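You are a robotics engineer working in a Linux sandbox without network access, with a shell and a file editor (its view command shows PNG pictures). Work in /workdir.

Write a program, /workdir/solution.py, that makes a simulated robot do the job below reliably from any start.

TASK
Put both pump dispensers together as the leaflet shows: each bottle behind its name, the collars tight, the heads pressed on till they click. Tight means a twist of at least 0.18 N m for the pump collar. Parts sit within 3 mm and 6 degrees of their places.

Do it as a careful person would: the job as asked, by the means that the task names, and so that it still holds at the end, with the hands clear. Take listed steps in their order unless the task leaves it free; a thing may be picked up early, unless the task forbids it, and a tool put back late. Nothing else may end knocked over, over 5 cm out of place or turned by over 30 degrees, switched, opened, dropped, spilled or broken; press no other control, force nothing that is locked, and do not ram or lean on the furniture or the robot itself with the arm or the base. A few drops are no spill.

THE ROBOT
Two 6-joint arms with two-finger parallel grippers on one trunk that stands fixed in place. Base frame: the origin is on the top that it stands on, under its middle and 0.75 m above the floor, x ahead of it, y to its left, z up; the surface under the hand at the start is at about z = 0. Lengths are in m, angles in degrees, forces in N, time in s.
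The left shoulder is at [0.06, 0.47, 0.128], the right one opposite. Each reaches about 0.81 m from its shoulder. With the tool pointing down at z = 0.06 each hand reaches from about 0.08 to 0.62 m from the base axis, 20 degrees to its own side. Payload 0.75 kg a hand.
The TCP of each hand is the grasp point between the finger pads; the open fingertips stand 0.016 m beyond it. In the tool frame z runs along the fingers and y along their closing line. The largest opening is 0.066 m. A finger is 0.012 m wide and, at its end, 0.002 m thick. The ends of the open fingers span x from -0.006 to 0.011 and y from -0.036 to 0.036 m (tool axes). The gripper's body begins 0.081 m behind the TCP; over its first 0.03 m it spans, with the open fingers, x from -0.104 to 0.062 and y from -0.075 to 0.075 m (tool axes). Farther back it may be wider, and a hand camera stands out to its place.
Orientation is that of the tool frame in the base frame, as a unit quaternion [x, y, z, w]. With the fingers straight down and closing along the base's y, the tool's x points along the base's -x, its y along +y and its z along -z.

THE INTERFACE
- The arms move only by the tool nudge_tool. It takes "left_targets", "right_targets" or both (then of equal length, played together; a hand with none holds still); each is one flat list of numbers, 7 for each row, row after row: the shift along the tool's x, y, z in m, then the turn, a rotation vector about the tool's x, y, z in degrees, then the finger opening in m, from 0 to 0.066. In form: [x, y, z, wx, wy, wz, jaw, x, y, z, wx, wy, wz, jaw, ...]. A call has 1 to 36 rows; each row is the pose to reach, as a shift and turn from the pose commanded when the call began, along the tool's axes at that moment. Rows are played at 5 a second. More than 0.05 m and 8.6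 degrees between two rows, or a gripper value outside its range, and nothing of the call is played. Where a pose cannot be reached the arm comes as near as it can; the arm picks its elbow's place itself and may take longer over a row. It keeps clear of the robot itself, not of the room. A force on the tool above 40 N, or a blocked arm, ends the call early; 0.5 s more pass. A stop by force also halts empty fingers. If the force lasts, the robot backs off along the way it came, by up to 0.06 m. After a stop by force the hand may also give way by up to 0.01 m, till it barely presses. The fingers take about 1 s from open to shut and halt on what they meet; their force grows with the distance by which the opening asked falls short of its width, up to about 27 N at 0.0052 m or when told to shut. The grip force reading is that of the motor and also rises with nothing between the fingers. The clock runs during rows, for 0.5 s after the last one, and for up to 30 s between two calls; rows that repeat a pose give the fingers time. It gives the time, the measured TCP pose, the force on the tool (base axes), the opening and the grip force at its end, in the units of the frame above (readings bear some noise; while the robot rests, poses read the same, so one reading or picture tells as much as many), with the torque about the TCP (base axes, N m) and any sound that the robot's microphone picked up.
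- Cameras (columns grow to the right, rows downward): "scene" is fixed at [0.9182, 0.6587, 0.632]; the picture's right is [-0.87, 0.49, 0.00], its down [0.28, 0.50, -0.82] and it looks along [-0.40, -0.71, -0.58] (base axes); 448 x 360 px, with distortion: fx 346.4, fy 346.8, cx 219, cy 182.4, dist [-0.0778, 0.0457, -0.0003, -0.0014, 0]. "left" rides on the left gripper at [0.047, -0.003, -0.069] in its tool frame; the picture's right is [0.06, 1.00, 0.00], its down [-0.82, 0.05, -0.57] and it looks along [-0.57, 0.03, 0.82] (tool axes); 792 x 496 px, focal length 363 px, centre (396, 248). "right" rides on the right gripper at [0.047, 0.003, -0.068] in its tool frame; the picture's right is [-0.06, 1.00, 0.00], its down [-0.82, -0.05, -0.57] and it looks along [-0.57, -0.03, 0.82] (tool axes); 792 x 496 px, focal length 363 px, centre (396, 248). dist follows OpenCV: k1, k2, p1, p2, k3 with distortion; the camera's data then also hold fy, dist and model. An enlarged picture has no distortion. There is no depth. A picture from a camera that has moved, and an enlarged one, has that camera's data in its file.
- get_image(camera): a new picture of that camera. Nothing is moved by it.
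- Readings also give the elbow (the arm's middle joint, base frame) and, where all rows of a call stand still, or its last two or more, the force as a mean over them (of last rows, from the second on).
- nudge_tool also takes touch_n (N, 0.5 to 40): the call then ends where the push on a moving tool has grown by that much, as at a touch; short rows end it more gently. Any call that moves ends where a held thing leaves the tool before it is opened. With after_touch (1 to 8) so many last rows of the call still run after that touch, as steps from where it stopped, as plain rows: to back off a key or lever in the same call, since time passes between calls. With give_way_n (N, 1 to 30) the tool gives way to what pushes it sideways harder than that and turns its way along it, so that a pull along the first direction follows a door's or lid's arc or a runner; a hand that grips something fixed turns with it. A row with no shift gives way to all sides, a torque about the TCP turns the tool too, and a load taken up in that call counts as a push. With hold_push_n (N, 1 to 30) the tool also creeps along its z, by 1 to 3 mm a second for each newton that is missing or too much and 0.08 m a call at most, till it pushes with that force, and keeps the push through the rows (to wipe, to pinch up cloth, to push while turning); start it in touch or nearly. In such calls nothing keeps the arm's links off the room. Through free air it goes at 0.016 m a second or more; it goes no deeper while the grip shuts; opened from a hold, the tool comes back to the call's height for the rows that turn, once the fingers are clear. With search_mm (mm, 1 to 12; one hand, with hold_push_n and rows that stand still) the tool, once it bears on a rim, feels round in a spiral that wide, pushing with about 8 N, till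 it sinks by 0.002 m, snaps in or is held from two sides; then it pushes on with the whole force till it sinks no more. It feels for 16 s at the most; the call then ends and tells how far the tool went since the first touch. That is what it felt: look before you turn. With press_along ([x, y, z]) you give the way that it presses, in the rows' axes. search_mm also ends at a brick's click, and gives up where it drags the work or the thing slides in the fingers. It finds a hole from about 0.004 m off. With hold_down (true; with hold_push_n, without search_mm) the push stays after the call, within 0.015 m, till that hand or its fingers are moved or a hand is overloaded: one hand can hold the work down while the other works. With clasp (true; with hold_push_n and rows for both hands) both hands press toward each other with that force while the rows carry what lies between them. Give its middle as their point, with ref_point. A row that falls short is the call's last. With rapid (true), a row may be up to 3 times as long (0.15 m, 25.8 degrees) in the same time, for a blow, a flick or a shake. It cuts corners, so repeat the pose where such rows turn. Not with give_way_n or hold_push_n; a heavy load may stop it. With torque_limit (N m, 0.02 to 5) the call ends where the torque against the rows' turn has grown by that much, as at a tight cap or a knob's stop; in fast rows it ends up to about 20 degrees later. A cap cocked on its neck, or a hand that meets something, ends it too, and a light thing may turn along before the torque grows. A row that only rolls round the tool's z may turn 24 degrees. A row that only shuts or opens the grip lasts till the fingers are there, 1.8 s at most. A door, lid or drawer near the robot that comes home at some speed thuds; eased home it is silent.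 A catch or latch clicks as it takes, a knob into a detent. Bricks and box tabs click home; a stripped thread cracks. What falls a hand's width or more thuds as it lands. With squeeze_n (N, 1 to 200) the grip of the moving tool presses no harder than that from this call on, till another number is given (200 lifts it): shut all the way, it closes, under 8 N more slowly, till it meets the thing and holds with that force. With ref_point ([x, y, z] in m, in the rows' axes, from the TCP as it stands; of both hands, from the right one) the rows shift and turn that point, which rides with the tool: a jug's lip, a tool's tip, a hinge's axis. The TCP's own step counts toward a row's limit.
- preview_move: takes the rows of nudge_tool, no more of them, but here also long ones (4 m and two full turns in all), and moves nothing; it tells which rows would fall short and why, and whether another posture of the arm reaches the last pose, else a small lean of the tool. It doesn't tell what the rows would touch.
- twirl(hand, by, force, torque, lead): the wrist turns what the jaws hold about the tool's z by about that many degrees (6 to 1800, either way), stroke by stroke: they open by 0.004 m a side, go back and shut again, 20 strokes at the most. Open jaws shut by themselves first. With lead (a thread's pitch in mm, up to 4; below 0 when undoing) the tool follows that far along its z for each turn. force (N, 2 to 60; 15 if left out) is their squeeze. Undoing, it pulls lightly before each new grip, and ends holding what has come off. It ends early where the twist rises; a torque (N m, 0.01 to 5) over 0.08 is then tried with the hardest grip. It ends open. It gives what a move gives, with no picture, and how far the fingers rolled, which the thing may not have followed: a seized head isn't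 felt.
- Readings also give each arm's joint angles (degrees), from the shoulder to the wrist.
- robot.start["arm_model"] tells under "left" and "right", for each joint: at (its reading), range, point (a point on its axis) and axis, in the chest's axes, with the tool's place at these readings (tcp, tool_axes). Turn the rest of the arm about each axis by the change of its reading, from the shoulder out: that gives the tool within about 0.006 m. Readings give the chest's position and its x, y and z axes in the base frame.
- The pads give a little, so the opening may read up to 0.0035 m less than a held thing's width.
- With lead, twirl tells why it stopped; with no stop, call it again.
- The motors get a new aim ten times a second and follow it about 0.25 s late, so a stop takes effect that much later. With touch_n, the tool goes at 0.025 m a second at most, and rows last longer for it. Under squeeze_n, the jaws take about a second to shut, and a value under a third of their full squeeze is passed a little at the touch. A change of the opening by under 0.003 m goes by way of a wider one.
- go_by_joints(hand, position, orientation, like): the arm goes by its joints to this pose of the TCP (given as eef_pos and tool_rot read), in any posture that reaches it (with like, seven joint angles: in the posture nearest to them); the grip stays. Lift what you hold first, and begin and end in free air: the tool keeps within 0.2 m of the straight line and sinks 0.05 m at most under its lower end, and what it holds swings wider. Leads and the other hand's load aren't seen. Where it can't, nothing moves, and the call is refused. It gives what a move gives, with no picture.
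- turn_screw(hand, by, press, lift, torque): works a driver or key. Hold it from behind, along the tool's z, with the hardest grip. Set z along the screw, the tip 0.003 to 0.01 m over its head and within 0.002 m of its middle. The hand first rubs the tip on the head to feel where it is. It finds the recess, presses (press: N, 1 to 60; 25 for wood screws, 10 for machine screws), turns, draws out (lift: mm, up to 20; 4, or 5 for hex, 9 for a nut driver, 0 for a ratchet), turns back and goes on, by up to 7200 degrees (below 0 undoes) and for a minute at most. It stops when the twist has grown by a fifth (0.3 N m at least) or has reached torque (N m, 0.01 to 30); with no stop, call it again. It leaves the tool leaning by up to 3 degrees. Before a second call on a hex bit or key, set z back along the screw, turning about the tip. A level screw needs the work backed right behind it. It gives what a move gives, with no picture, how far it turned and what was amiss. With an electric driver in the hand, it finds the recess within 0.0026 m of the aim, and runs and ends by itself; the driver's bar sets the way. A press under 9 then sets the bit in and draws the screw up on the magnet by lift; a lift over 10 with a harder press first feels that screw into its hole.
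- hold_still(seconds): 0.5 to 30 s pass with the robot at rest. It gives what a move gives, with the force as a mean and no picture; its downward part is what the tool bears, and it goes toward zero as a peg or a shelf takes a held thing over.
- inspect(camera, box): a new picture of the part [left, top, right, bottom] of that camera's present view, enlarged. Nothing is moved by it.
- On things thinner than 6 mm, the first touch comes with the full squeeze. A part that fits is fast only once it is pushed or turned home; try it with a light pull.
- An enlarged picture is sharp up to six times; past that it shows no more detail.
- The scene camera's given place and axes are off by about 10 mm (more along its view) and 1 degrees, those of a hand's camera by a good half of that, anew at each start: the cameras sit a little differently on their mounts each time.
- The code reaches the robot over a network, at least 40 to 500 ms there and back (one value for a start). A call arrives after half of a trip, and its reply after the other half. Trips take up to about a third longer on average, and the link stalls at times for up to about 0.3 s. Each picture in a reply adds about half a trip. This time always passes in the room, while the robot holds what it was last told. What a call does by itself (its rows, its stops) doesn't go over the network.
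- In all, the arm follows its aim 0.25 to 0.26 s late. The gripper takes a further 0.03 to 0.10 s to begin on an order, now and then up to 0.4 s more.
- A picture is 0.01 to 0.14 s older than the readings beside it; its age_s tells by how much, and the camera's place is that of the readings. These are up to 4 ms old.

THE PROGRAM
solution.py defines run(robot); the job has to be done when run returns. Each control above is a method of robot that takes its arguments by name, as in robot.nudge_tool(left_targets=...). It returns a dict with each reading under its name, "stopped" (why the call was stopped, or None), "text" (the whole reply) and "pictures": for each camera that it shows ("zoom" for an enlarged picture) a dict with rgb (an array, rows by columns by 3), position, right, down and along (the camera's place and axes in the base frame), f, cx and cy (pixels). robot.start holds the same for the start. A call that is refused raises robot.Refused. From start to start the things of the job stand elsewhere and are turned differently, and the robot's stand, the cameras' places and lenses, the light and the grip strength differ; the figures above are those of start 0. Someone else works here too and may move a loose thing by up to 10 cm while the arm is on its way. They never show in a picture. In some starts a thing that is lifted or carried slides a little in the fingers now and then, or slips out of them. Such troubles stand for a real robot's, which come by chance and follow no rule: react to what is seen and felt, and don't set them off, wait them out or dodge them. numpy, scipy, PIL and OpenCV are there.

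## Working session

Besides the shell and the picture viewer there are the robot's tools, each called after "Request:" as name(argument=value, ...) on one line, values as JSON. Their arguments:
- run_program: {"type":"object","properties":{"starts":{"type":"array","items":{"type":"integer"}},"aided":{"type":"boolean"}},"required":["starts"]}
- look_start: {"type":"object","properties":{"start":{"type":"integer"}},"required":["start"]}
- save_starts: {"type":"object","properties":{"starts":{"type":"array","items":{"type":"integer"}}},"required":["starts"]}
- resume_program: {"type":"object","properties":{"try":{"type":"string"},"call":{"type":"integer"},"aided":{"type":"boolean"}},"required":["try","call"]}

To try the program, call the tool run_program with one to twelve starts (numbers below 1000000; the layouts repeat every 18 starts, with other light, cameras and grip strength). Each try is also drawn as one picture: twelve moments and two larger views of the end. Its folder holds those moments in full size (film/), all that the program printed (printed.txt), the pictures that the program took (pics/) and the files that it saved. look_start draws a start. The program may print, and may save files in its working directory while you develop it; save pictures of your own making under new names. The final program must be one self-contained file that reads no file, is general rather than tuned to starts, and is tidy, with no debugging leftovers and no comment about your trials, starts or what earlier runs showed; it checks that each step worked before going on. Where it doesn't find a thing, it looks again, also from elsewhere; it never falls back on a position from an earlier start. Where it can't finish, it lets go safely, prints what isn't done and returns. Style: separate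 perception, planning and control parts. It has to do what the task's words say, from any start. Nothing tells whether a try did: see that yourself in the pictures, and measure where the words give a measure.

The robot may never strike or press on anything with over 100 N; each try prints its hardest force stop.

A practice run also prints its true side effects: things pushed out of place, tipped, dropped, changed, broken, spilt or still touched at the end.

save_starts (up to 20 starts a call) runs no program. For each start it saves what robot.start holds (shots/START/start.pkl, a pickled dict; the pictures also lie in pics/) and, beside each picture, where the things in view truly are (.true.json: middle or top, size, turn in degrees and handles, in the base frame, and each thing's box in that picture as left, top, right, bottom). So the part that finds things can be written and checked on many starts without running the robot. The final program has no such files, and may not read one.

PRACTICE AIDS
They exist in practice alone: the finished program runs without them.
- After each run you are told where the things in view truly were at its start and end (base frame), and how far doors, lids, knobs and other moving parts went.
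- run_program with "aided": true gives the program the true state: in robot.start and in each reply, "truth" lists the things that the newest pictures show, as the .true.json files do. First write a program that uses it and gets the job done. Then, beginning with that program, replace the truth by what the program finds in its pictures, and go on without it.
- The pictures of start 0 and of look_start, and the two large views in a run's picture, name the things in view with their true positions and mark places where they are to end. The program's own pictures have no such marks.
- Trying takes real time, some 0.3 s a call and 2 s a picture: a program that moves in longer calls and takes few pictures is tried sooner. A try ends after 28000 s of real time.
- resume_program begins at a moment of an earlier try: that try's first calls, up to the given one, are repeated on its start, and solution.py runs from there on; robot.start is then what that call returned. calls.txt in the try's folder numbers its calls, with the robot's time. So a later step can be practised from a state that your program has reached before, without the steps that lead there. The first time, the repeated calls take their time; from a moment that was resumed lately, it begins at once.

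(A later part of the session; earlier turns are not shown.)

Request:
run_program(starts=[90,91,92,93,94,95,98,99,101,103,106,107], aided=true)

```text
start 90: the program ran to its end; ended at 1669 s after 933 calls; force stops 0; side effects: none; picture: runs/028_start90/film.png
truly, at the start (base frame, m): dispenser holder middle [0.451, 0.005, 0.019], turned 75.0 degrees; soap bottle middle [0.45, -0.352, 0.06], turned 92.0 degrees; neck seal middle [0.437, -0.252, 0.013], turned -88.0 degrees; pump barrel middle [0.535, -0.349, 0.062], turned -88.0 degrees; valve ball middle [0.507, -0.25, 0.027], turned -88.0 degrees; pump spring middle [0.582, -0.247, 0.021], turned -88.0 degrees; pump piston middle [0.605, -0.347, 0.03], turned -88.0 degrees; hand rub bottle middle [0.415, 0.294, 0.06], turned 96.0 degrees; neck seal middle [0.416, 0.194, 0.013], turned -84.0 degrees; pump barrel middle [0.499, 0.304, 0.062], turned -84.0 degrees; valve ball middle [0.485, 0.202, 0.027], turned -84.0 degrees; pump spring middle [0.56, 0.21, 0.021], turned -84.0 degrees; pump piston middle [0.569, 0.312, 0.03], turned -84.0 degrees; pump collar middle [0.664, -0.245, 0.022], turned -88.0 degrees; pump head middle [0.679, -0.344, 0.019], turned 92.0 degrees; pump collar middle [0.641, 0.219, 0.022], turned -84.0 degrees
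truly, at the end (base frame, m): dispenser holder middle [0.456, -0.01, 0.019], turned 90.0 degrees; soap bottle middle [0.455, -0.056, 0.064], turned 90.0 degrees; pump piston middle [0.456, -0.055, 0.139], turned -8.0 degrees; hand rub bottle middle [0.456, 0.035, 0.064], turned 90.0 degrees; pump piston middle [0.456, 0.034, 0.139], turned -32.0 degrees; pump collar middle [0.455, -0.056, 0.119], turned -73.0 degrees; pump head middle [0.471, -0.056, 0.163], turned 89.0 degrees; pump collar middle [0.456, 0.035, 0.119], turned -121.0 degrees; pump head middle [0.471, 0.034, 0.163], turned 90.0 degrees; hand rub pump board middle [0.524, 0.256, 0.042], turned 96.0 degrees; soap pump board middle [0.554, -0.298, 0.042], turned 92.0 degrees; napkin middle [0.383, -0.464, 0.02], its own corners [[0.359, -0.443, 0.001], [0.495, -0.436, 0.02], [0.465, -0.482, 0.064], [0.242, -0.484, 0.006]], 21% lying open; checked towel middle [0.346, 0.5, 0.023], its own corners [[0.341, 0.494, 0.001], [0.275, 0.428, 0.006], [0.381, 0.494, 0.03], [0.477, 0.477, 0.001]], 20% lying open; dispenser leaflet middle [0.214, 0.009, 0.133], turned 97.0 degrees

start 91: the program ran to its end; ended at 2023 s after 954 calls; force stops 0; side effects: none; picture: runs/028_start91/film.png
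truly, at the start (base frame, m): dispenser holder middle [0.43, 0.028, 0.019], turned 115.0 degrees; soap bottle middle [0.435, -0.316, 0.06], turned 86.0 degrees; neck seal middle [0.432, -0.216, 0.013], turned -94.0 degrees; pump barrel middle [0.52, -0.322, 0.062], turned -94.0 degrees; valve ball middle [0.502, -0.221, 0.027], turned -94.0 degrees; pump spring middle [0.577, -0.226, 0.021], turned -94.0 degrees; pump piston middle [0.59, -0.327, 0.03], turned -94.0 degrees; hand rub bottle middle [0.447, 0.366, 0.06], turned 92.0 degrees; neck seal middle [0.44, 0.266, 0.013], turned -88.0 degrees; pump barrel middle [0.532, 0.369, 0.062], turned -88.0 degrees; valve ball middle [0.51, 0.268, 0.027], turned -88.0 degrees; pump spring middle [0.585, 0.27, 0.021], turned -88.0 degrees; pump piston middle [0.602, 0.371, 0.03], turned -88.0 degrees; pump collar middle [0.659, -0.232, 0.022], turned -94.0 degrees; pump head middle [0.663, -0.332, 0.019], turned 86.0 degrees; pump collar middle [0.667, 0.273, 0.022], turned -88.0 degrees
truly, at the end (base frame, m): dispenser holder middle [0.435, 0.008, 0.019], turned 103.0 degrees; soap bottle middle [0.446, -0.037, 0.064], turned 103.0 degrees; pump piston middle [0.446, -0.037, 0.139], turned -62.0 degrees; hand rub bottle middle [0.425, 0.053, 0.064], turned 105.0 degrees; pump piston middle [0.425, 0.053, 0.139], turned -153.0 degrees; pump collar middle [0.446, -0.037, 0.119], turned -66.0 degrees; pump head middle [0.462, -0.033, 0.163], turned 103.0 degrees; pump collar middle [0.425, 0.053, 0.119], turned -117.0 degrees; pump head middle [0.441, 0.057, 0.163], turned 103.0 degrees; soap pump board middle [0.543, -0.274, 0.042], turned 86.0 degrees; hand rub pump board middle [0.554, 0.319, 0.042], turned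 92.0 degrees; napkin middle [0.383, -0.464, 0.02], its own corners [[0.359, -0.443, 0.001], [0.495, -0.436, 0.02], [0.465, -0.482, 0.064], [0.242, -0.484, 0.006]], 21% lying open; checked towel middle [0.346, 0.5, 0.023], its own corners [[0.341, 0.494, 0.001], [0.275, 0.428, 0.006], [0.381, 0.494, 0.03], [0.477, 0.477, 0.001]], 20% lying open; dispenser leaflet middle [0.189, -0.069, 0.133], turned 83.0 degrees

start 92: the program ran to its end; ended at 1728 s after 944 calls; force stops 0; side effects: none; picture: runs/028_start92/film.png
truly, at the start (base frame, m): dispenser holder middle [0.558, -0.02, 0.019], turned 123.0 degrees; soap bottle middle [0.452, -0.347, 0.06], turned 100.0 degrees; neck seal middle [0.425, -0.25, 0.013], turned -80.0 degrees; pump barrel middle [0.536, -0.332, 0.062], turned -80.0 degrees; valve ball middle [0.494, -0.238, 0.027], turned -80.0 degrees; pump spring middle [0.568, -0.225, 0.021], turned -80.0 degrees; pump piston middle [0.605, -0.32, 0.03], turned -80.0 degrees; hand rub bottle middle [0.442, 0.315, 0.06], turned 93.0 degrees; neck seal middle [0.438, 0.215, 0.013], turned -87.0 degrees; pump barrel middle [0.527, 0.32, 0.062], turned -87.0 degrees; pump spring middle [0.583, 0.223, 0.021], turned -87.0 degrees; pump piston middle [0.597, 0.324, 0.03], turned -87.0 degrees; pump collar middle [0.649, -0.211, 0.022], turned -80.0 degrees; pump head middle [0.678, -0.307, 0.019], turned 100.0 degrees; pump collar middle [0.665, 0.228, 0.022], turned -87.0 degrees; pump head middle [0.671, 0.328, 0.019], turned 93.0 degrees
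truly, at the end (base frame, m): dispenser holder middle [0.531, -0.016, 0.019], turned 110.0 degrees; soap bottle middle [0.547, -0.059, 0.064], turned 112.0 degrees; pump piston middle [0.547, -0.059, 0.139], turned -58.0 degrees; hand rub bottle middle [0.515, 0.027, 0.064], turned 112.0 degrees; pump piston middle [0.515, 0.026, 0.139], turned -90.0 degrees; pump collar middle [0.547, -0.059, 0.119], turned -50.0 degrees; pump head middle [0.562, -0.053, 0.163], turned 110.0 degrees; pump collar middle [0.515, 0.027, 0.119], turned -114.0 degrees; pump head middle [0.53, 0.031, 0.163], turned 110.0 degrees; soap pump board middle [0.547, -0.28, 0.042], turned 100.0 degrees; hand rub pump board middle [0.55, 0.272, 0.042], turned 93.0 degrees; napkin middle [0.383, -0.464, 0.02], its own corners [[0.359, -0.443, 0.001], [0.495, -0.436, 0.02], [0.465, -0.482, 0.064], [0.242, -0.484, 0.006]], 21% lying open; checked towel middle [0.346, 0.5, 0.023], its own corners [[0.341, 0.494, 0.001], [0.275, 0.428, 0.006], [0.381, 0.494, 0.03], [0.477, 0.477, 0.001]], 20% lying open; dispenser leaflet middle [0.199, -0.015, 0.133], turned 93.0 degrees

start 93: the program ran to its end; ended at 1533 s after 941 calls; force stops 0; side effects: none; picture: runs/028_start93/film.png
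truly, at the start (base frame, m): dispenser holder middle [0.619, -0.003, 0.019], turned 108.0 degrees; soap bottle middle [0.447, -0.327, 0.06], turned 88.0 degrees; neck seal middle [0.441, -0.227, 0.013], turned -92.0 degrees; pump barrel middle [0.532, -0.33, 0.062], turned -92.0 degrees; valve ball middle [0.511, -0.229, 0.027], turned -92.0 degrees; pump spring middle [0.586, -0.232, 0.021], turned -92.0 degrees; pump piston middle [0.602, -0.333, 0.03], turned -92.0 degrees; hand rub bottle middle [0.447, 0.368, 0.06], turned 89.0 degrees; neck seal middle [0.436, 0.268, 0.013], turned -91.0 degrees; pump barrel middle [0.532, 0.367, 0.062], turned -91.0 degrees; pump spring middle [0.581, 0.266, 0.021], turned -91.0 degrees; pump piston middle [0.602, 0.366, 0.03], turned -91.0 degrees; pump collar middle [0.668, -0.235, 0.022], turned -92.0 degrees; pump head middle [0.676, -0.336, 0.019], turned 88.0 degrees; pump collar middle [0.663, 0.265, 0.022], turned -91.0 degrees; pump head middle [0.676, 0.365, 0.019], turned 89.0 degrees
truly, at the end (base frame, m): dispenser holder middle [0.596, 0.0, 0.019], turned 96.0 degrees; soap bottle middle [0.601, -0.046, 0.064], turned 97.0 degrees; pump piston middle [0.602, -0.046, 0.139], turned -64.0 degrees; hand rub bottle middle [0.591, 0.046, 0.064], turned 98.0 degrees; pump piston middle [0.591, 0.045, 0.139], turned -175.0 degrees; pump collar middle [0.601, -0.046, 0.119], turned -72.0 degrees; pump head middle [0.619, -0.045, 0.163], turned 95.0 degrees; pump collar middle [0.591, 0.046, 0.119], turned -124.0 degrees; pump head middle [0.607, 0.046, 0.162], turned 98.0 degrees; hand rub pump board middle [0.551, 0.317, 0.042], turned 89.0 degrees; soap pump board middle [0.554, -0.281, 0.042], turned 88.0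 degrees; napkin middle [0.383, -0.464, 0.02], its own corners [[0.359, -0.443, 0.001], [0.495, -0.436, 0.02], [0.465, -0.482, 0.064], [0.242, -0.484, 0.006]], 21% lying open; checked towel middle [0.346, 0.5, 0.023], its own corners [[0.341, 0.494, 0.001], [0.275, 0.428, 0.006], [0.381, 0.494, 0.03], [0.477, 0.477, 0.001]], 20% lying open; dispenser leaflet middle [0.205, 0.051, 0.133], turned 98.0 degrees

start 94: the program ran to its end; ended at 1786 s after 918 calls; force stops 0; side effects: none; picture: runs/028_start94/film.png
truly, at the start (base frame, m): dispenser holder middle [0.532, 0.038, 0.019], turned 88.0 degrees; soap bottle middle [0.439, -0.333, 0.06], turned 92.0 degrees; neck seal middle [0.426, -0.234, 0.013], turned -88.0 degrees; pump barrel middle [0.524, -0.331, 0.062], turned -88.0 degrees; valve ball middle [0.496, -0.232, 0.027], turned -88.0 degrees; pump spring middle [0.571, -0.229, 0.021], turned -88.0 degrees; pump piston middle [0.594, -0.328, 0.03], turned -88.0 degrees; hand rub bottle middle [0.422, 0.336, 0.06], turned 89.0 degrees; neck seal middle [0.409, 0.236, 0.013], turned -91.0 degrees; pump barrel middle [0.507, 0.333, 0.062], turned -91.0 degrees; valve ball middle [0.479, 0.234, 0.027], turned -91.0 degrees; pump spring middle [0.554, 0.232, 0.021], turned -91.0 degrees; pump piston middle [0.577, 0.332, 0.03], turned -91.0 degrees; pump collar middle [0.653, -0.227, 0.022], turned -88.0 degrees; pump head middle [0.668, -0.326, 0.019], turned 92.0 degrees; pump collar middle [0.636, 0.23, 0.022], turned -91.0 degrees
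truly, at the end (base frame, m): dispenser holder middle [0.491, 0.025, 0.019], turned 90.0 degrees; soap bottle middle [0.491, -0.021, 0.064], turned 90.0 degrees; pump piston middle [0.491, -0.021, 0.139], turned -44.0 degrees; hand rub bottle middle [0.49, 0.071, 0.064], turned 91.0 degrees; pump piston middle [0.491, 0.071, 0.139], turned -173.0 degrees; pump collar middle [0.491, -0.02, 0.119], turned -67.0 degrees; pump head middle [0.507, -0.022, 0.163], turned 88.0 degrees; pump collar middle [0.49, 0.071, 0.119], turned -130.0 degrees; pump head middle [0.507, 0.071, 0.163], turned 90.0 degrees; hand rub pump board middle [0.526, 0.283, 0.042], turned 89.0 degrees; soap pump board middle [0.543, -0.28, 0.042], turned 92.0 degrees; napkin middle [0.383, -0.464, 0.02], its own corners [[0.359, -0.443, 0.001], [0.495, -0.436, 0.02], [0.465, -0.482, 0.064], [0.242, -0.484, 0.006]], 21% lying open; checked towel middle [0.346, 0.5, 0.023], its own corners [[0.341, 0.494, 0.001], [0.275, 0.428, 0.006], [0.381, 0.494, 0.03], [0.477, 0.477, 0.001]], 20% lying open; dispenser leaflet middle [0.218, -0.043, 0.133], turned 98.0 degrees

start 95: the program ran to its end; ended at 1796 s after 978 calls; force stops 0; side effects: none; picture: runs/028_start95/film.png
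truly, at the start (base frame, m): dispenser holder middle [0.445, -0.021, 0.019], turned 128.0 degrees; soap bottle middle [0.446, -0.34, 0.06], turned 91.0 degrees; neck seal middle [0.433, -0.24, 0.013], turned -89.0 degrees; pump barrel middle [0.531, -0.338, 0.062], turned -89.0 degrees; valve ball middle [0.503, -0.238, 0.027], turned -89.0 degrees; pump spring middle [0.578, -0.237, 0.021], turned -89.0 degrees; pump piston middle [0.6, -0.336, 0.03], turned -89.0 degrees; hand rub bottle middle [0.432, 0.285, 0.06], turned 105.0 degrees; neck seal middle [0.449, 0.186, 0.013], turned -75.0 degrees; pump barrel middle [0.514, 0.308, 0.062], turned -75.0 degrees; pump spring middle [0.589, 0.224, 0.021], turned -75.0 degrees; pump piston middle [0.582, 0.326, 0.03], turned -75.0 degrees; pump collar middle [0.66, -0.235, 0.022], turned -89.0 degrees; pump head middle [0.674, -0.334, 0.019], turned 91.0 degrees; pump collar middle [0.668, 0.246, 0.022], turned -75.0 degrees; pump head middle [0.653, 0.345, 0.019], turned 105.0 degrees
truly, at the end (base frame, m): dispenser holder middle [0.453, -0.011, 0.019], turned 116.0 degrees; soap bottle middle [0.473, -0.053, 0.064], turned 117.0 degrees; pump piston middle [0.474, -0.053, 0.139], turned 31.0 degrees; hand rub bottle middle [0.435, 0.03, 0.064], turned 116.0 degrees; pump piston middle [0.436, 0.03, 0.139], turned -13.0 degrees; pump collar middle [0.473, -0.053, 0.119], turned -43.0 degrees; pump head middle [0.488, -0.046, 0.163], turned 117.0 degrees; pump collar middle [0.435, 0.03, 0.119], turned -85.0 degrees; pump head middle [0.451, 0.037, 0.162], turned 116.0 degrees; soap pump board middle [0.549, -0.287, 0.042], turned 91.0 degrees; hand rub pump board middle [0.547, 0.265, 0.042], turned 105.0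 degrees; napkin middle [0.383, -0.464, 0.02], its own corners [[0.359, -0.443, 0.001], [0.495, -0.436, 0.02], [0.465, -0.482, 0.064], [0.242, -0.484, 0.006]], 21% lying open; checked towel middle [0.346, 0.5, 0.023], its own corners [[0.341, 0.494, 0.001], [0.275, 0.428, 0.006], [0.381, 0.494, 0.03], [0.477, 0.477, 0.001]], 20% lying open; dispenser leaflet middle [0.198, 0.014, 0.133], turned 101.0 degrees

start 98: the program ran to its end; ended at 1692 s after 867 calls; force stops 0; side effects: none; picture: runs/028_start98/film.png
truly, at the start (base frame, m): dispenser holder middle [0.502, 0.001, 0.019], turned 84.0 degrees; soap bottle middle [0.452, -0.32, 0.06], turned 90.0 degrees; neck seal middle [0.442, -0.22, 0.013], turned -90.0 degrees; pump barrel middle [0.537, -0.321, 0.062], turned -90.0 degrees; valve ball middle [0.512, -0.22, 0.027], turned -90.0 degrees; pump spring middle [0.587, -0.221, 0.021], turned -90.0 degrees; pump piston middle [0.607, -0.321, 0.03], turned -90.0 degrees; hand rub bottle middle [0.427, 0.304, 0.06], turned 83.0 degrees; neck seal middle [0.405, 0.206, 0.013], turned -97.0 degrees; pump barrel middle [0.511, 0.294, 0.062], turned -97.0 degrees; valve ball middle [0.474, 0.197, 0.027], turned -97.0 degrees; pump spring middle [0.549, 0.188, 0.021], turned -97.0 degrees; pump piston middle [0.581, 0.285, 0.03], turned -97.0 degrees; pump collar middle [0.669, -0.221, 0.022], turned -90.0 degrees; pump head middle [0.68, -0.321, 0.019], turned 90.0 degrees; pump collar middle [0.63, 0.178, 0.022], turned -97.0 degrees
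truly, at the end (base frame, m): dispenser holder middle [0.475, -0.001, 0.019], turned 92.0 degrees; soap bottle middle [0.476, -0.047, 0.064], turned 90.0 degrees; pump piston middle [0.477, -0.048, 0.139], turned -66.0 degrees; hand rub bottle middle [0.473, 0.045, 0.064], turned 93.0 degrees; pump piston middle [0.474, 0.045, 0.139], turned -169.0 degrees; pump collar middle [0.476, -0.047, 0.119], turned -72.0 degrees; pump head middle [0.493, -0.048, 0.163], turned 89.0 degrees; pump collar middle [0.473, 0.045, 0.119], turned -119.0 degrees; pump head middle [0.49, 0.045, 0.163], turned 89.0 degrees; hand rub pump board middle [0.525, 0.242, 0.042], turned 83.0 degrees; soap pump board middle [0.557, -0.271, 0.042], turned 90.0 degrees; napkin middle [0.383, -0.464, 0.02], its own corners [[0.359, -0.443, 0.001], [0.495, -0.436, 0.02], [0.465, -0.482, 0.064], [0.242, -0.484, 0.006]], 21% lying open; checked towel middle [0.346, 0.5, 0.023], its own corners [[0.341, 0.494, 0.001], [0.275, 0.428, 0.006], [0.381, 0.494, 0.03], [0.477, 0.477, 0.001]], 20% lying open; dispenser leaflet middle [0.217, 0.01, 0.133], turned 86.0 degrees

start 99: the program ran to its end; ended at 2021 s after 961 calls; force stops 0; side effects: none; picture: runs/028_start99/film.png
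truly, at the start (base frame, m): dispenser holder middle [0.427, -0.011, 0.019], turned 64.0 degrees; soap bottle middle [0.458, -0.34, 0.06], turned 94.0 degrees; neck seal middle [0.442, -0.24, 0.013], turned -86.0 degrees; pump barrel middle [0.543, -0.334, 0.062], turned -86.0 degrees; valve ball middle [0.512, -0.236, 0.027], turned -86.0 degrees; pump spring middle [0.586, -0.231, 0.021], turned -86.0 degrees; pump piston middle [0.613, -0.33, 0.03], turned -86.0 degrees; hand rub bottle middle [0.443, 0.291, 0.06], turned 99.0 degrees; neck seal middle [0.45, 0.191, 0.013], turned -81.0 degrees; pump barrel middle [0.527, 0.305, 0.062], turned -80.0 degrees; pump spring middle [0.593, 0.215, 0.021], turned -81.0 degrees; pump piston middle [0.596, 0.317, 0.03], turned -81.0 degrees; pump collar middle [0.668, -0.226, 0.022], turned -86.0 degrees; pump head middle [0.686, -0.325, 0.019], turned 94.0 degrees; pump collar middle [0.674, 0.228, 0.022], turned -81.0 degrees; pump head middle [0.669, 0.329, 0.019], turned 99.0 degrees
truly, at the end (base frame, m): dispenser holder middle [0.442, 0.0, 0.019], turned 84.0 degrees; soap bottle middle [0.437, -0.045, 0.064], turned 85.0 degrees; pump piston middle [0.438, -0.045, 0.139], turned -2.0 degrees; hand rub bottle middle [0.447, 0.047, 0.064], turned 84.0 degrees; pump piston middle [0.447, 0.046, 0.139], turned -114.0 degrees; pump collar middle [0.437, -0.045, 0.119], turned -63.0 degrees; pump head middle [0.453, -0.047, 0.163], turned 83.0 degrees; pump collar middle [0.447, 0.047, 0.119], turned -120.0 degrees; pump head middle [0.463, 0.043, 0.163], turned 80.0 degrees; hand rub pump board middle [0.555, 0.259, 0.042], turned 99.0 degrees; soap pump board middle [0.56, -0.283, 0.042], turned 94.0 degrees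; napkin middle [0.383, -0.464, 0.02], its own corners [[0.359, -0.443, 0.001], [0.495, -0.436, 0.02], [0.465, -0.482, 0.064], [0.242, -0.484, 0.006]], 21% lying open; checked towel middle [0.346, 0.5, 0.023], its own corners [[0.341, 0.494, 0.001], [0.275, 0.428, 0.006], [0.381, 0.494, 0.03], [0.477, 0.477, 0.001]], 20% lying open; dispenser leaflet middle [0.189, -0.07, 0.133], turned 93.0 degrees

start 101: the program ran to its end; ended at 1972 s after 1129 calls; force stops 0; side effects: none; picture: runs/028_start101/film.png
truly, at the start (base frame, m): dispenser holder middle [0.522, -0.065, 0.019], turned 88.0 degrees; soap bottle middle [0.449, -0.347, 0.06], turned 90.0 degrees; neck seal middle [0.439, -0.247, 0.013], turned -90.0 degrees; pump barrel middle [0.534, -0.347, 0.062], turned -90.0 degrees; valve ball middle [0.509, -0.247, 0.027], turned -90.0 degrees; pump spring middle [0.584, -0.247, 0.021], turned -90.0 degrees; pump piston middle [0.604, -0.347, 0.03], turned -90.0 degrees; hand rub bottle middle [0.417, 0.293, 0.06], turned 90.0 degrees; neck seal middle [0.407, 0.193, 0.013], turned -90.0 degrees; pump barrel middle [0.502, 0.293, 0.062], turned -90.0 degrees; pump spring middle [0.552, 0.193, 0.021], turned -90.0 degrees; pump piston middle [0.572, 0.293, 0.03], turned -90.0 degrees; pump collar middle [0.666, -0.246, 0.022], turned -90.0 degrees; pump head middle [0.678, -0.346, 0.019], turned 90.0 degrees; pump collar middle [0.634, 0.193, 0.022], turned -90.0 degrees; pump head middle [0.646, 0.293, 0.019], turned 90.0 degrees
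truly, at the end (base frame, m): dispenser holder middle [0.501, -0.046, 0.019], turned 93.0 degrees; soap bottle middle [0.503, -0.092, 0.064], turned 94.0 degrees; pump piston middle [0.504, -0.092, 0.139], turned 1.0 degrees; hand rub bottle middle [0.498, -0.001, 0.064], turned 94.0 degrees; pump piston middle [0.498, 0.0, 0.139], turned -104.0 degrees; pump collar middle [0.503, -0.092, 0.119], turned -67.0 degrees; pump head middle [0.52, -0.09, 0.163], turned 94.0 degrees; pump collar middle [0.498, -0.001, 0.119], turned -119.0 degrees; pump head middle [0.514, 0.0, 0.163], turned 91.0 degrees; hand rub pump board middle [0.522, 0.243, 0.042], turned 90.0 degrees; soap pump board middle [0.554, -0.297, 0.042], turned 90.0 degrees; napkin middle [0.383, -0.464, 0.02], its own corners [[0.359, -0.443, 0.001], [0.495, -0.436, 0.02], [0.465, -0.482, 0.064], [0.242, -0.484, 0.006]], 21% lying open; checked towel middle [0.346, 0.5, 0.023], its own corners [[0.341, 0.494, 0.001], [0.275, 0.428, 0.006], [0.38, 0.494, 0.03], [0.477, 0.478, 0.001]], 20% lying open; dispenser leaflet middle [0.194, -0.074, 0.133], turned 81.0 degrees

start 103: the program ran to its end; ended at 1710 s after 945 calls; force stops 0; side effects: none; picture: runs/028_start103/film.png
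truly, at the start (base frame, m): dispenser holder middle [0.593, -0.055, 0.019], turned 106.0 degrees; soap bottle middle [0.452, -0.353, 0.06], turned 92.0 degrees; neck seal middle [0.439, -0.253, 0.013], turned -88.0 degrees; pump barrel middle [0.537, -0.351, 0.062], turned -88.0 degrees; pump spring middle [0.584, -0.249, 0.021], turned -88.0 degrees; pump piston middle [0.607, -0.349, 0.03], turned -88.0 degrees; hand rub bottle middle [0.411, 0.328, 0.06], turned 92.0 degrees; neck seal middle [0.404, 0.228, 0.013], turned -88.0 degrees; pump barrel middle [0.496, 0.331, 0.062], turned -88.0 degrees; valve ball middle [0.474, 0.23, 0.027], turned -88.0 degrees; pump spring middle [0.549, 0.233, 0.021], turned -88.0 degrees; pump piston middle [0.566, 0.333, 0.03], turned -88.0 degrees; pump collar middle [0.666, -0.247, 0.022], turned -88.0 degrees; pump head middle [0.68, -0.347, 0.019], turned 92.0 degrees; pump collar middle [0.631, 0.236, 0.022], turned -88.0 degrees; pump head middle [0.639, 0.336, 0.019], turned 92.0 degrees
truly, at the end (base frame, m): dispenser holder middle [0.567, -0.056, 0.019], turned 95.0 degrees; soap bottle middle [0.571, -0.101, 0.064], turned 94.0 degrees; pump piston middle [0.571, -0.102, 0.139], turned 9.0 degrees; hand rub bottle middle [0.562, -0.01, 0.064], turned 95.0 degrees; pump piston middle [0.563, -0.01, 0.139], turned -96.0 degrees; pump collar middle [0.571, -0.101, 0.119], turned -78.0 degrees; pump head middle [0.586, -0.102, 0.164], turned 94.0 degrees; pump collar middle [0.562, -0.01, 0.119], turned -126.0 degrees; pump head middle [0.581, -0.008, 0.162], turned 97.0 degrees; hand rub pump board middle [0.517, 0.282, 0.042], turned 92.0 degrees; soap pump board middle [0.555, -0.3, 0.042], turned 92.0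 degrees; napkin middle [0.383, -0.464, 0.02], its own corners [[0.359, -0.443, 0.001], [0.495, -0.436, 0.02], [0.465, -0.482, 0.064], [0.242, -0.484, 0.006]], 21% lying open; checked towel middle [0.346, 0.5, 0.023], its own corners [[0.341, 0.494, 0.001], [0.275, 0.428, 0.006], [0.381, 0.494, 0.03], [0.477, 0.477, 0.001]], 20% lying open; dispenser leaflet middle [0.234, -0.108, 0.133], turned 86.0 degrees

start 106: the program ran to its end; ended at 1543 s after 883 calls; force stops 0; side effects: none; picture: runs/028_start106/film.png
truly, at the start (base frame, m): dispenser holder middle [0.547, 0.015, 0.019], turned 90.0 degrees; soap bottle middle [0.453, -0.344, 0.06], turned 92.0 degrees; neck seal middle [0.438, -0.244, 0.013], turned -88.0 degrees; pump barrel middle [0.538, -0.34, 0.062], turned -88.0 degrees; valve ball middle [0.508, -0.241, 0.027], turned -88.0 degrees; pump spring middle [0.583, -0.238, 0.021], turned -88.0 degrees; pump piston middle [0.607, -0.337, 0.03], turned -88.0 degrees; hand rub bottle middle [0.43, 0.301, 0.06], turned 93.0 degrees; neck seal middle [0.426, 0.201, 0.013], turned -87.0 degrees; pump barrel middle [0.515, 0.306, 0.062], turned -87.0 degrees; valve ball middle [0.496, 0.204, 0.027], turned -87.0 degrees; pump spring middle [0.57, 0.209, 0.021], turned -87.0 degrees; pump piston middle [0.585, 0.309, 0.03], turned -87.0 degrees; pump collar middle [0.665, -0.235, 0.022], turned -88.0 degrees; pump head middle [0.681, -0.334, 0.019], turned 92.0 degrees; pump collar middle [0.652, 0.213, 0.022], turned -87.0 degrees
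truly, at the end (base frame, m): dispenser holder middle [0.517, 0.011, 0.019], turned 93.0 degrees; soap bottle middle [0.519, -0.035, 0.064], turned 91.0 degrees; pump piston middle [0.519, -0.035, 0.139], turned -12.0 degrees; hand rub bottle middle [0.515, 0.057, 0.064], turned 93.0 degrees; pump piston middle [0.516, 0.057, 0.139], turned -98.0 degrees; pump collar middle [0.519, -0.035, 0.119], turned -71.0 degrees; pump head middle [0.535, -0.035, 0.163], turned 90.0 degrees; pump collar middle [0.515, 0.057, 0.119], turned -119.0 degrees; pump head middle [0.532, 0.058, 0.162], turned 92.0 degrees; hand rub pump board middle [0.538, 0.257, 0.042], turned 93.0 degrees; soap pump board middle [0.555, -0.289, 0.042], turned 92.0 degrees; napkin middle [0.383, -0.464, 0.02], its own corners [[0.359, -0.443, 0.001], [0.495, -0.436, 0.02], [0.465, -0.482, 0.064], [0.242, -0.484, 0.006]], 21% lying open; checked towel middle [0.346, 0.5, 0.023], its own corners [[0.341, 0.494, 0.001], [0.275, 0.428, 0.006], [0.381, 0.494, 0.03], [0.477, 0.477, 0.001]], 20% lying open; dispenser leaflet middle [0.226, -0.106, 0.133], turned 85.0 degrees

start 107: the program ran to its end; ended at 1477 s after 904 calls; force stops 0; side effects: none; picture: runs/028_start107/film.png
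truly, at the start (base frame, m): dispenser holder middle [0.535, -0.008, 0.019], turned 92.0 degrees; soap bottle middle [0.462, -0.327, 0.06], turned 92.0 degrees; neck seal middle [0.448, -0.227, 0.013], turned -88.0 degrees; pump barrel middle [0.547, -0.324, 0.062], turned -88.0 degrees; valve ball middle [0.518, -0.225, 0.027], turned -88.0 degrees; pump spring middle [0.593, -0.222, 0.021], turned -88.0 degrees; pump piston middle [0.617, -0.321, 0.03], turned -88.0 degrees; hand rub bottle middle [0.416, 0.314, 0.06], turned 91.0 degrees; neck seal middle [0.408, 0.214, 0.013], turned -89.0 degrees; pump barrel middle [0.501, 0.316, 0.062], turned -89.0 degrees; valve ball middle [0.478, 0.216, 0.027], turned -89.0 degrees; pump spring middle [0.553, 0.217, 0.021], turned -89.0 degrees; pump piston middle [0.571, 0.318, 0.03], turned -89.0 degrees; pump collar middle [0.675, -0.219, 0.022], turned -88.0 degrees; pump head middle [0.69, -0.319, 0.019], turned 92.0 degrees; pump collar middle [0.635, 0.219, 0.022], turned -89.0 degrees
truly, at the end (base frame, m): dispenser holder middle [0.511, -0.007, 0.019], turned 91.0 degrees; soap bottle middle [0.512, -0.053, 0.064], turned 89.0 degrees; pump piston middle [0.512, -0.052, 0.139], turned -66.0 degrees; hand rub bottle middle [0.51, 0.039, 0.064], turned 92.0 degrees; pump piston middle [0.511, 0.039, 0.139], turned -88.0 degrees; pump collar middle [0.512, -0.053, 0.119], turned -72.0 degrees; pump head middle [0.529, -0.051, 0.163], turned 89.0 degrees; pump collar middle [0.51, 0.039, 0.119], turned -121.0 degrees; pump head middle [0.528, 0.04, 0.162], turned 91.0 degrees; hand rub pump board middle [0.522, 0.267, 0.042], turned 91.0 degrees; soap pump board middle [0.565, -0.273, 0.042], turned 92.0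 degrees; napkin middle [0.383, -0.464, 0.02], its own corners [[0.359, -0.443, 0.001], [0.495, -0.436, 0.02], [0.465, -0.482, 0.064], [0.242, -0.484, 0.006]], 21% lying open; checked towel middle [0.346, 0.5, 0.023], its own corners [[0.341, 0.494, 0.001], [0.275, 0.428, 0.006], [0.381, 0.494, 0.03], [0.477, 0.477, 0.001]], 20% lying open; dispenser leaflet middle [0.205, -0.059, 0.133], turned 84.0 degrees
```

```bash
cd /workdir; ls dev dev/src; wc dev/src/*.py
```

```text
dev:
armerr.py
ba.py
ba_holder.pkl
ba_tray.pkl
base.py
bias.py
bl.py
bo.py
bo2.py
coil.py
dims.json
e1.py
e2.py
e3.py
ed.py
fin.py
fingers.py
geo.py
hd.py
hist.py
hz.py
kin.py
lagdata.py
lib.py
lw.py
mk.sh
mkres.py
mksnaps.py
mm.py
mock.py
mounts.pkl
pl.py
plot.py
reg.py
rep.py
rep2.py
replay.py
res.py
res74.py
sl.py
sl2.py
snap.py
sp.py
sp2.py
src
src_017
src_020
src_021
src_022
src_027
stats.py
t.py
t1.py
t2.py
top.py
tp.py
tslide.py
util.py
v.py
wrap.py
x1.py
x10.py
x2.py
x3.py
x4.py
x5.py
x6.py
x7.py
x8.py
x9.py
x_a.py
x_base.py
y_base.py
z_spy.py
z_tip.py

dev/src:
a_geometry.py
b_solids.py
c_things.py
d_vision.py
e_kinematics.py
f_perception.py
g_planning.py
h_arm.py
i_skills.py
j_job.py
  126   356  3392 dev/src/a_geometry.py
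  219  1273  9268 dev/src/b_solids.py
  182  1350  9537 dev/src/c_things.py
  191  1207  9848 dev/src/d_vision.py
   71   425  3418 dev/src/e_kinematics.py
  320  2060 17618 dev/src/f_perception.py
  190  1210  9670 dev/src/g_planning.py
  151   909  8252 dev/src/h_arm.py
  386  1961 18969 dev/src/i_skills.py
  144   544  5918 dev/src/j_job.py
 1980 11295 95890 total
```

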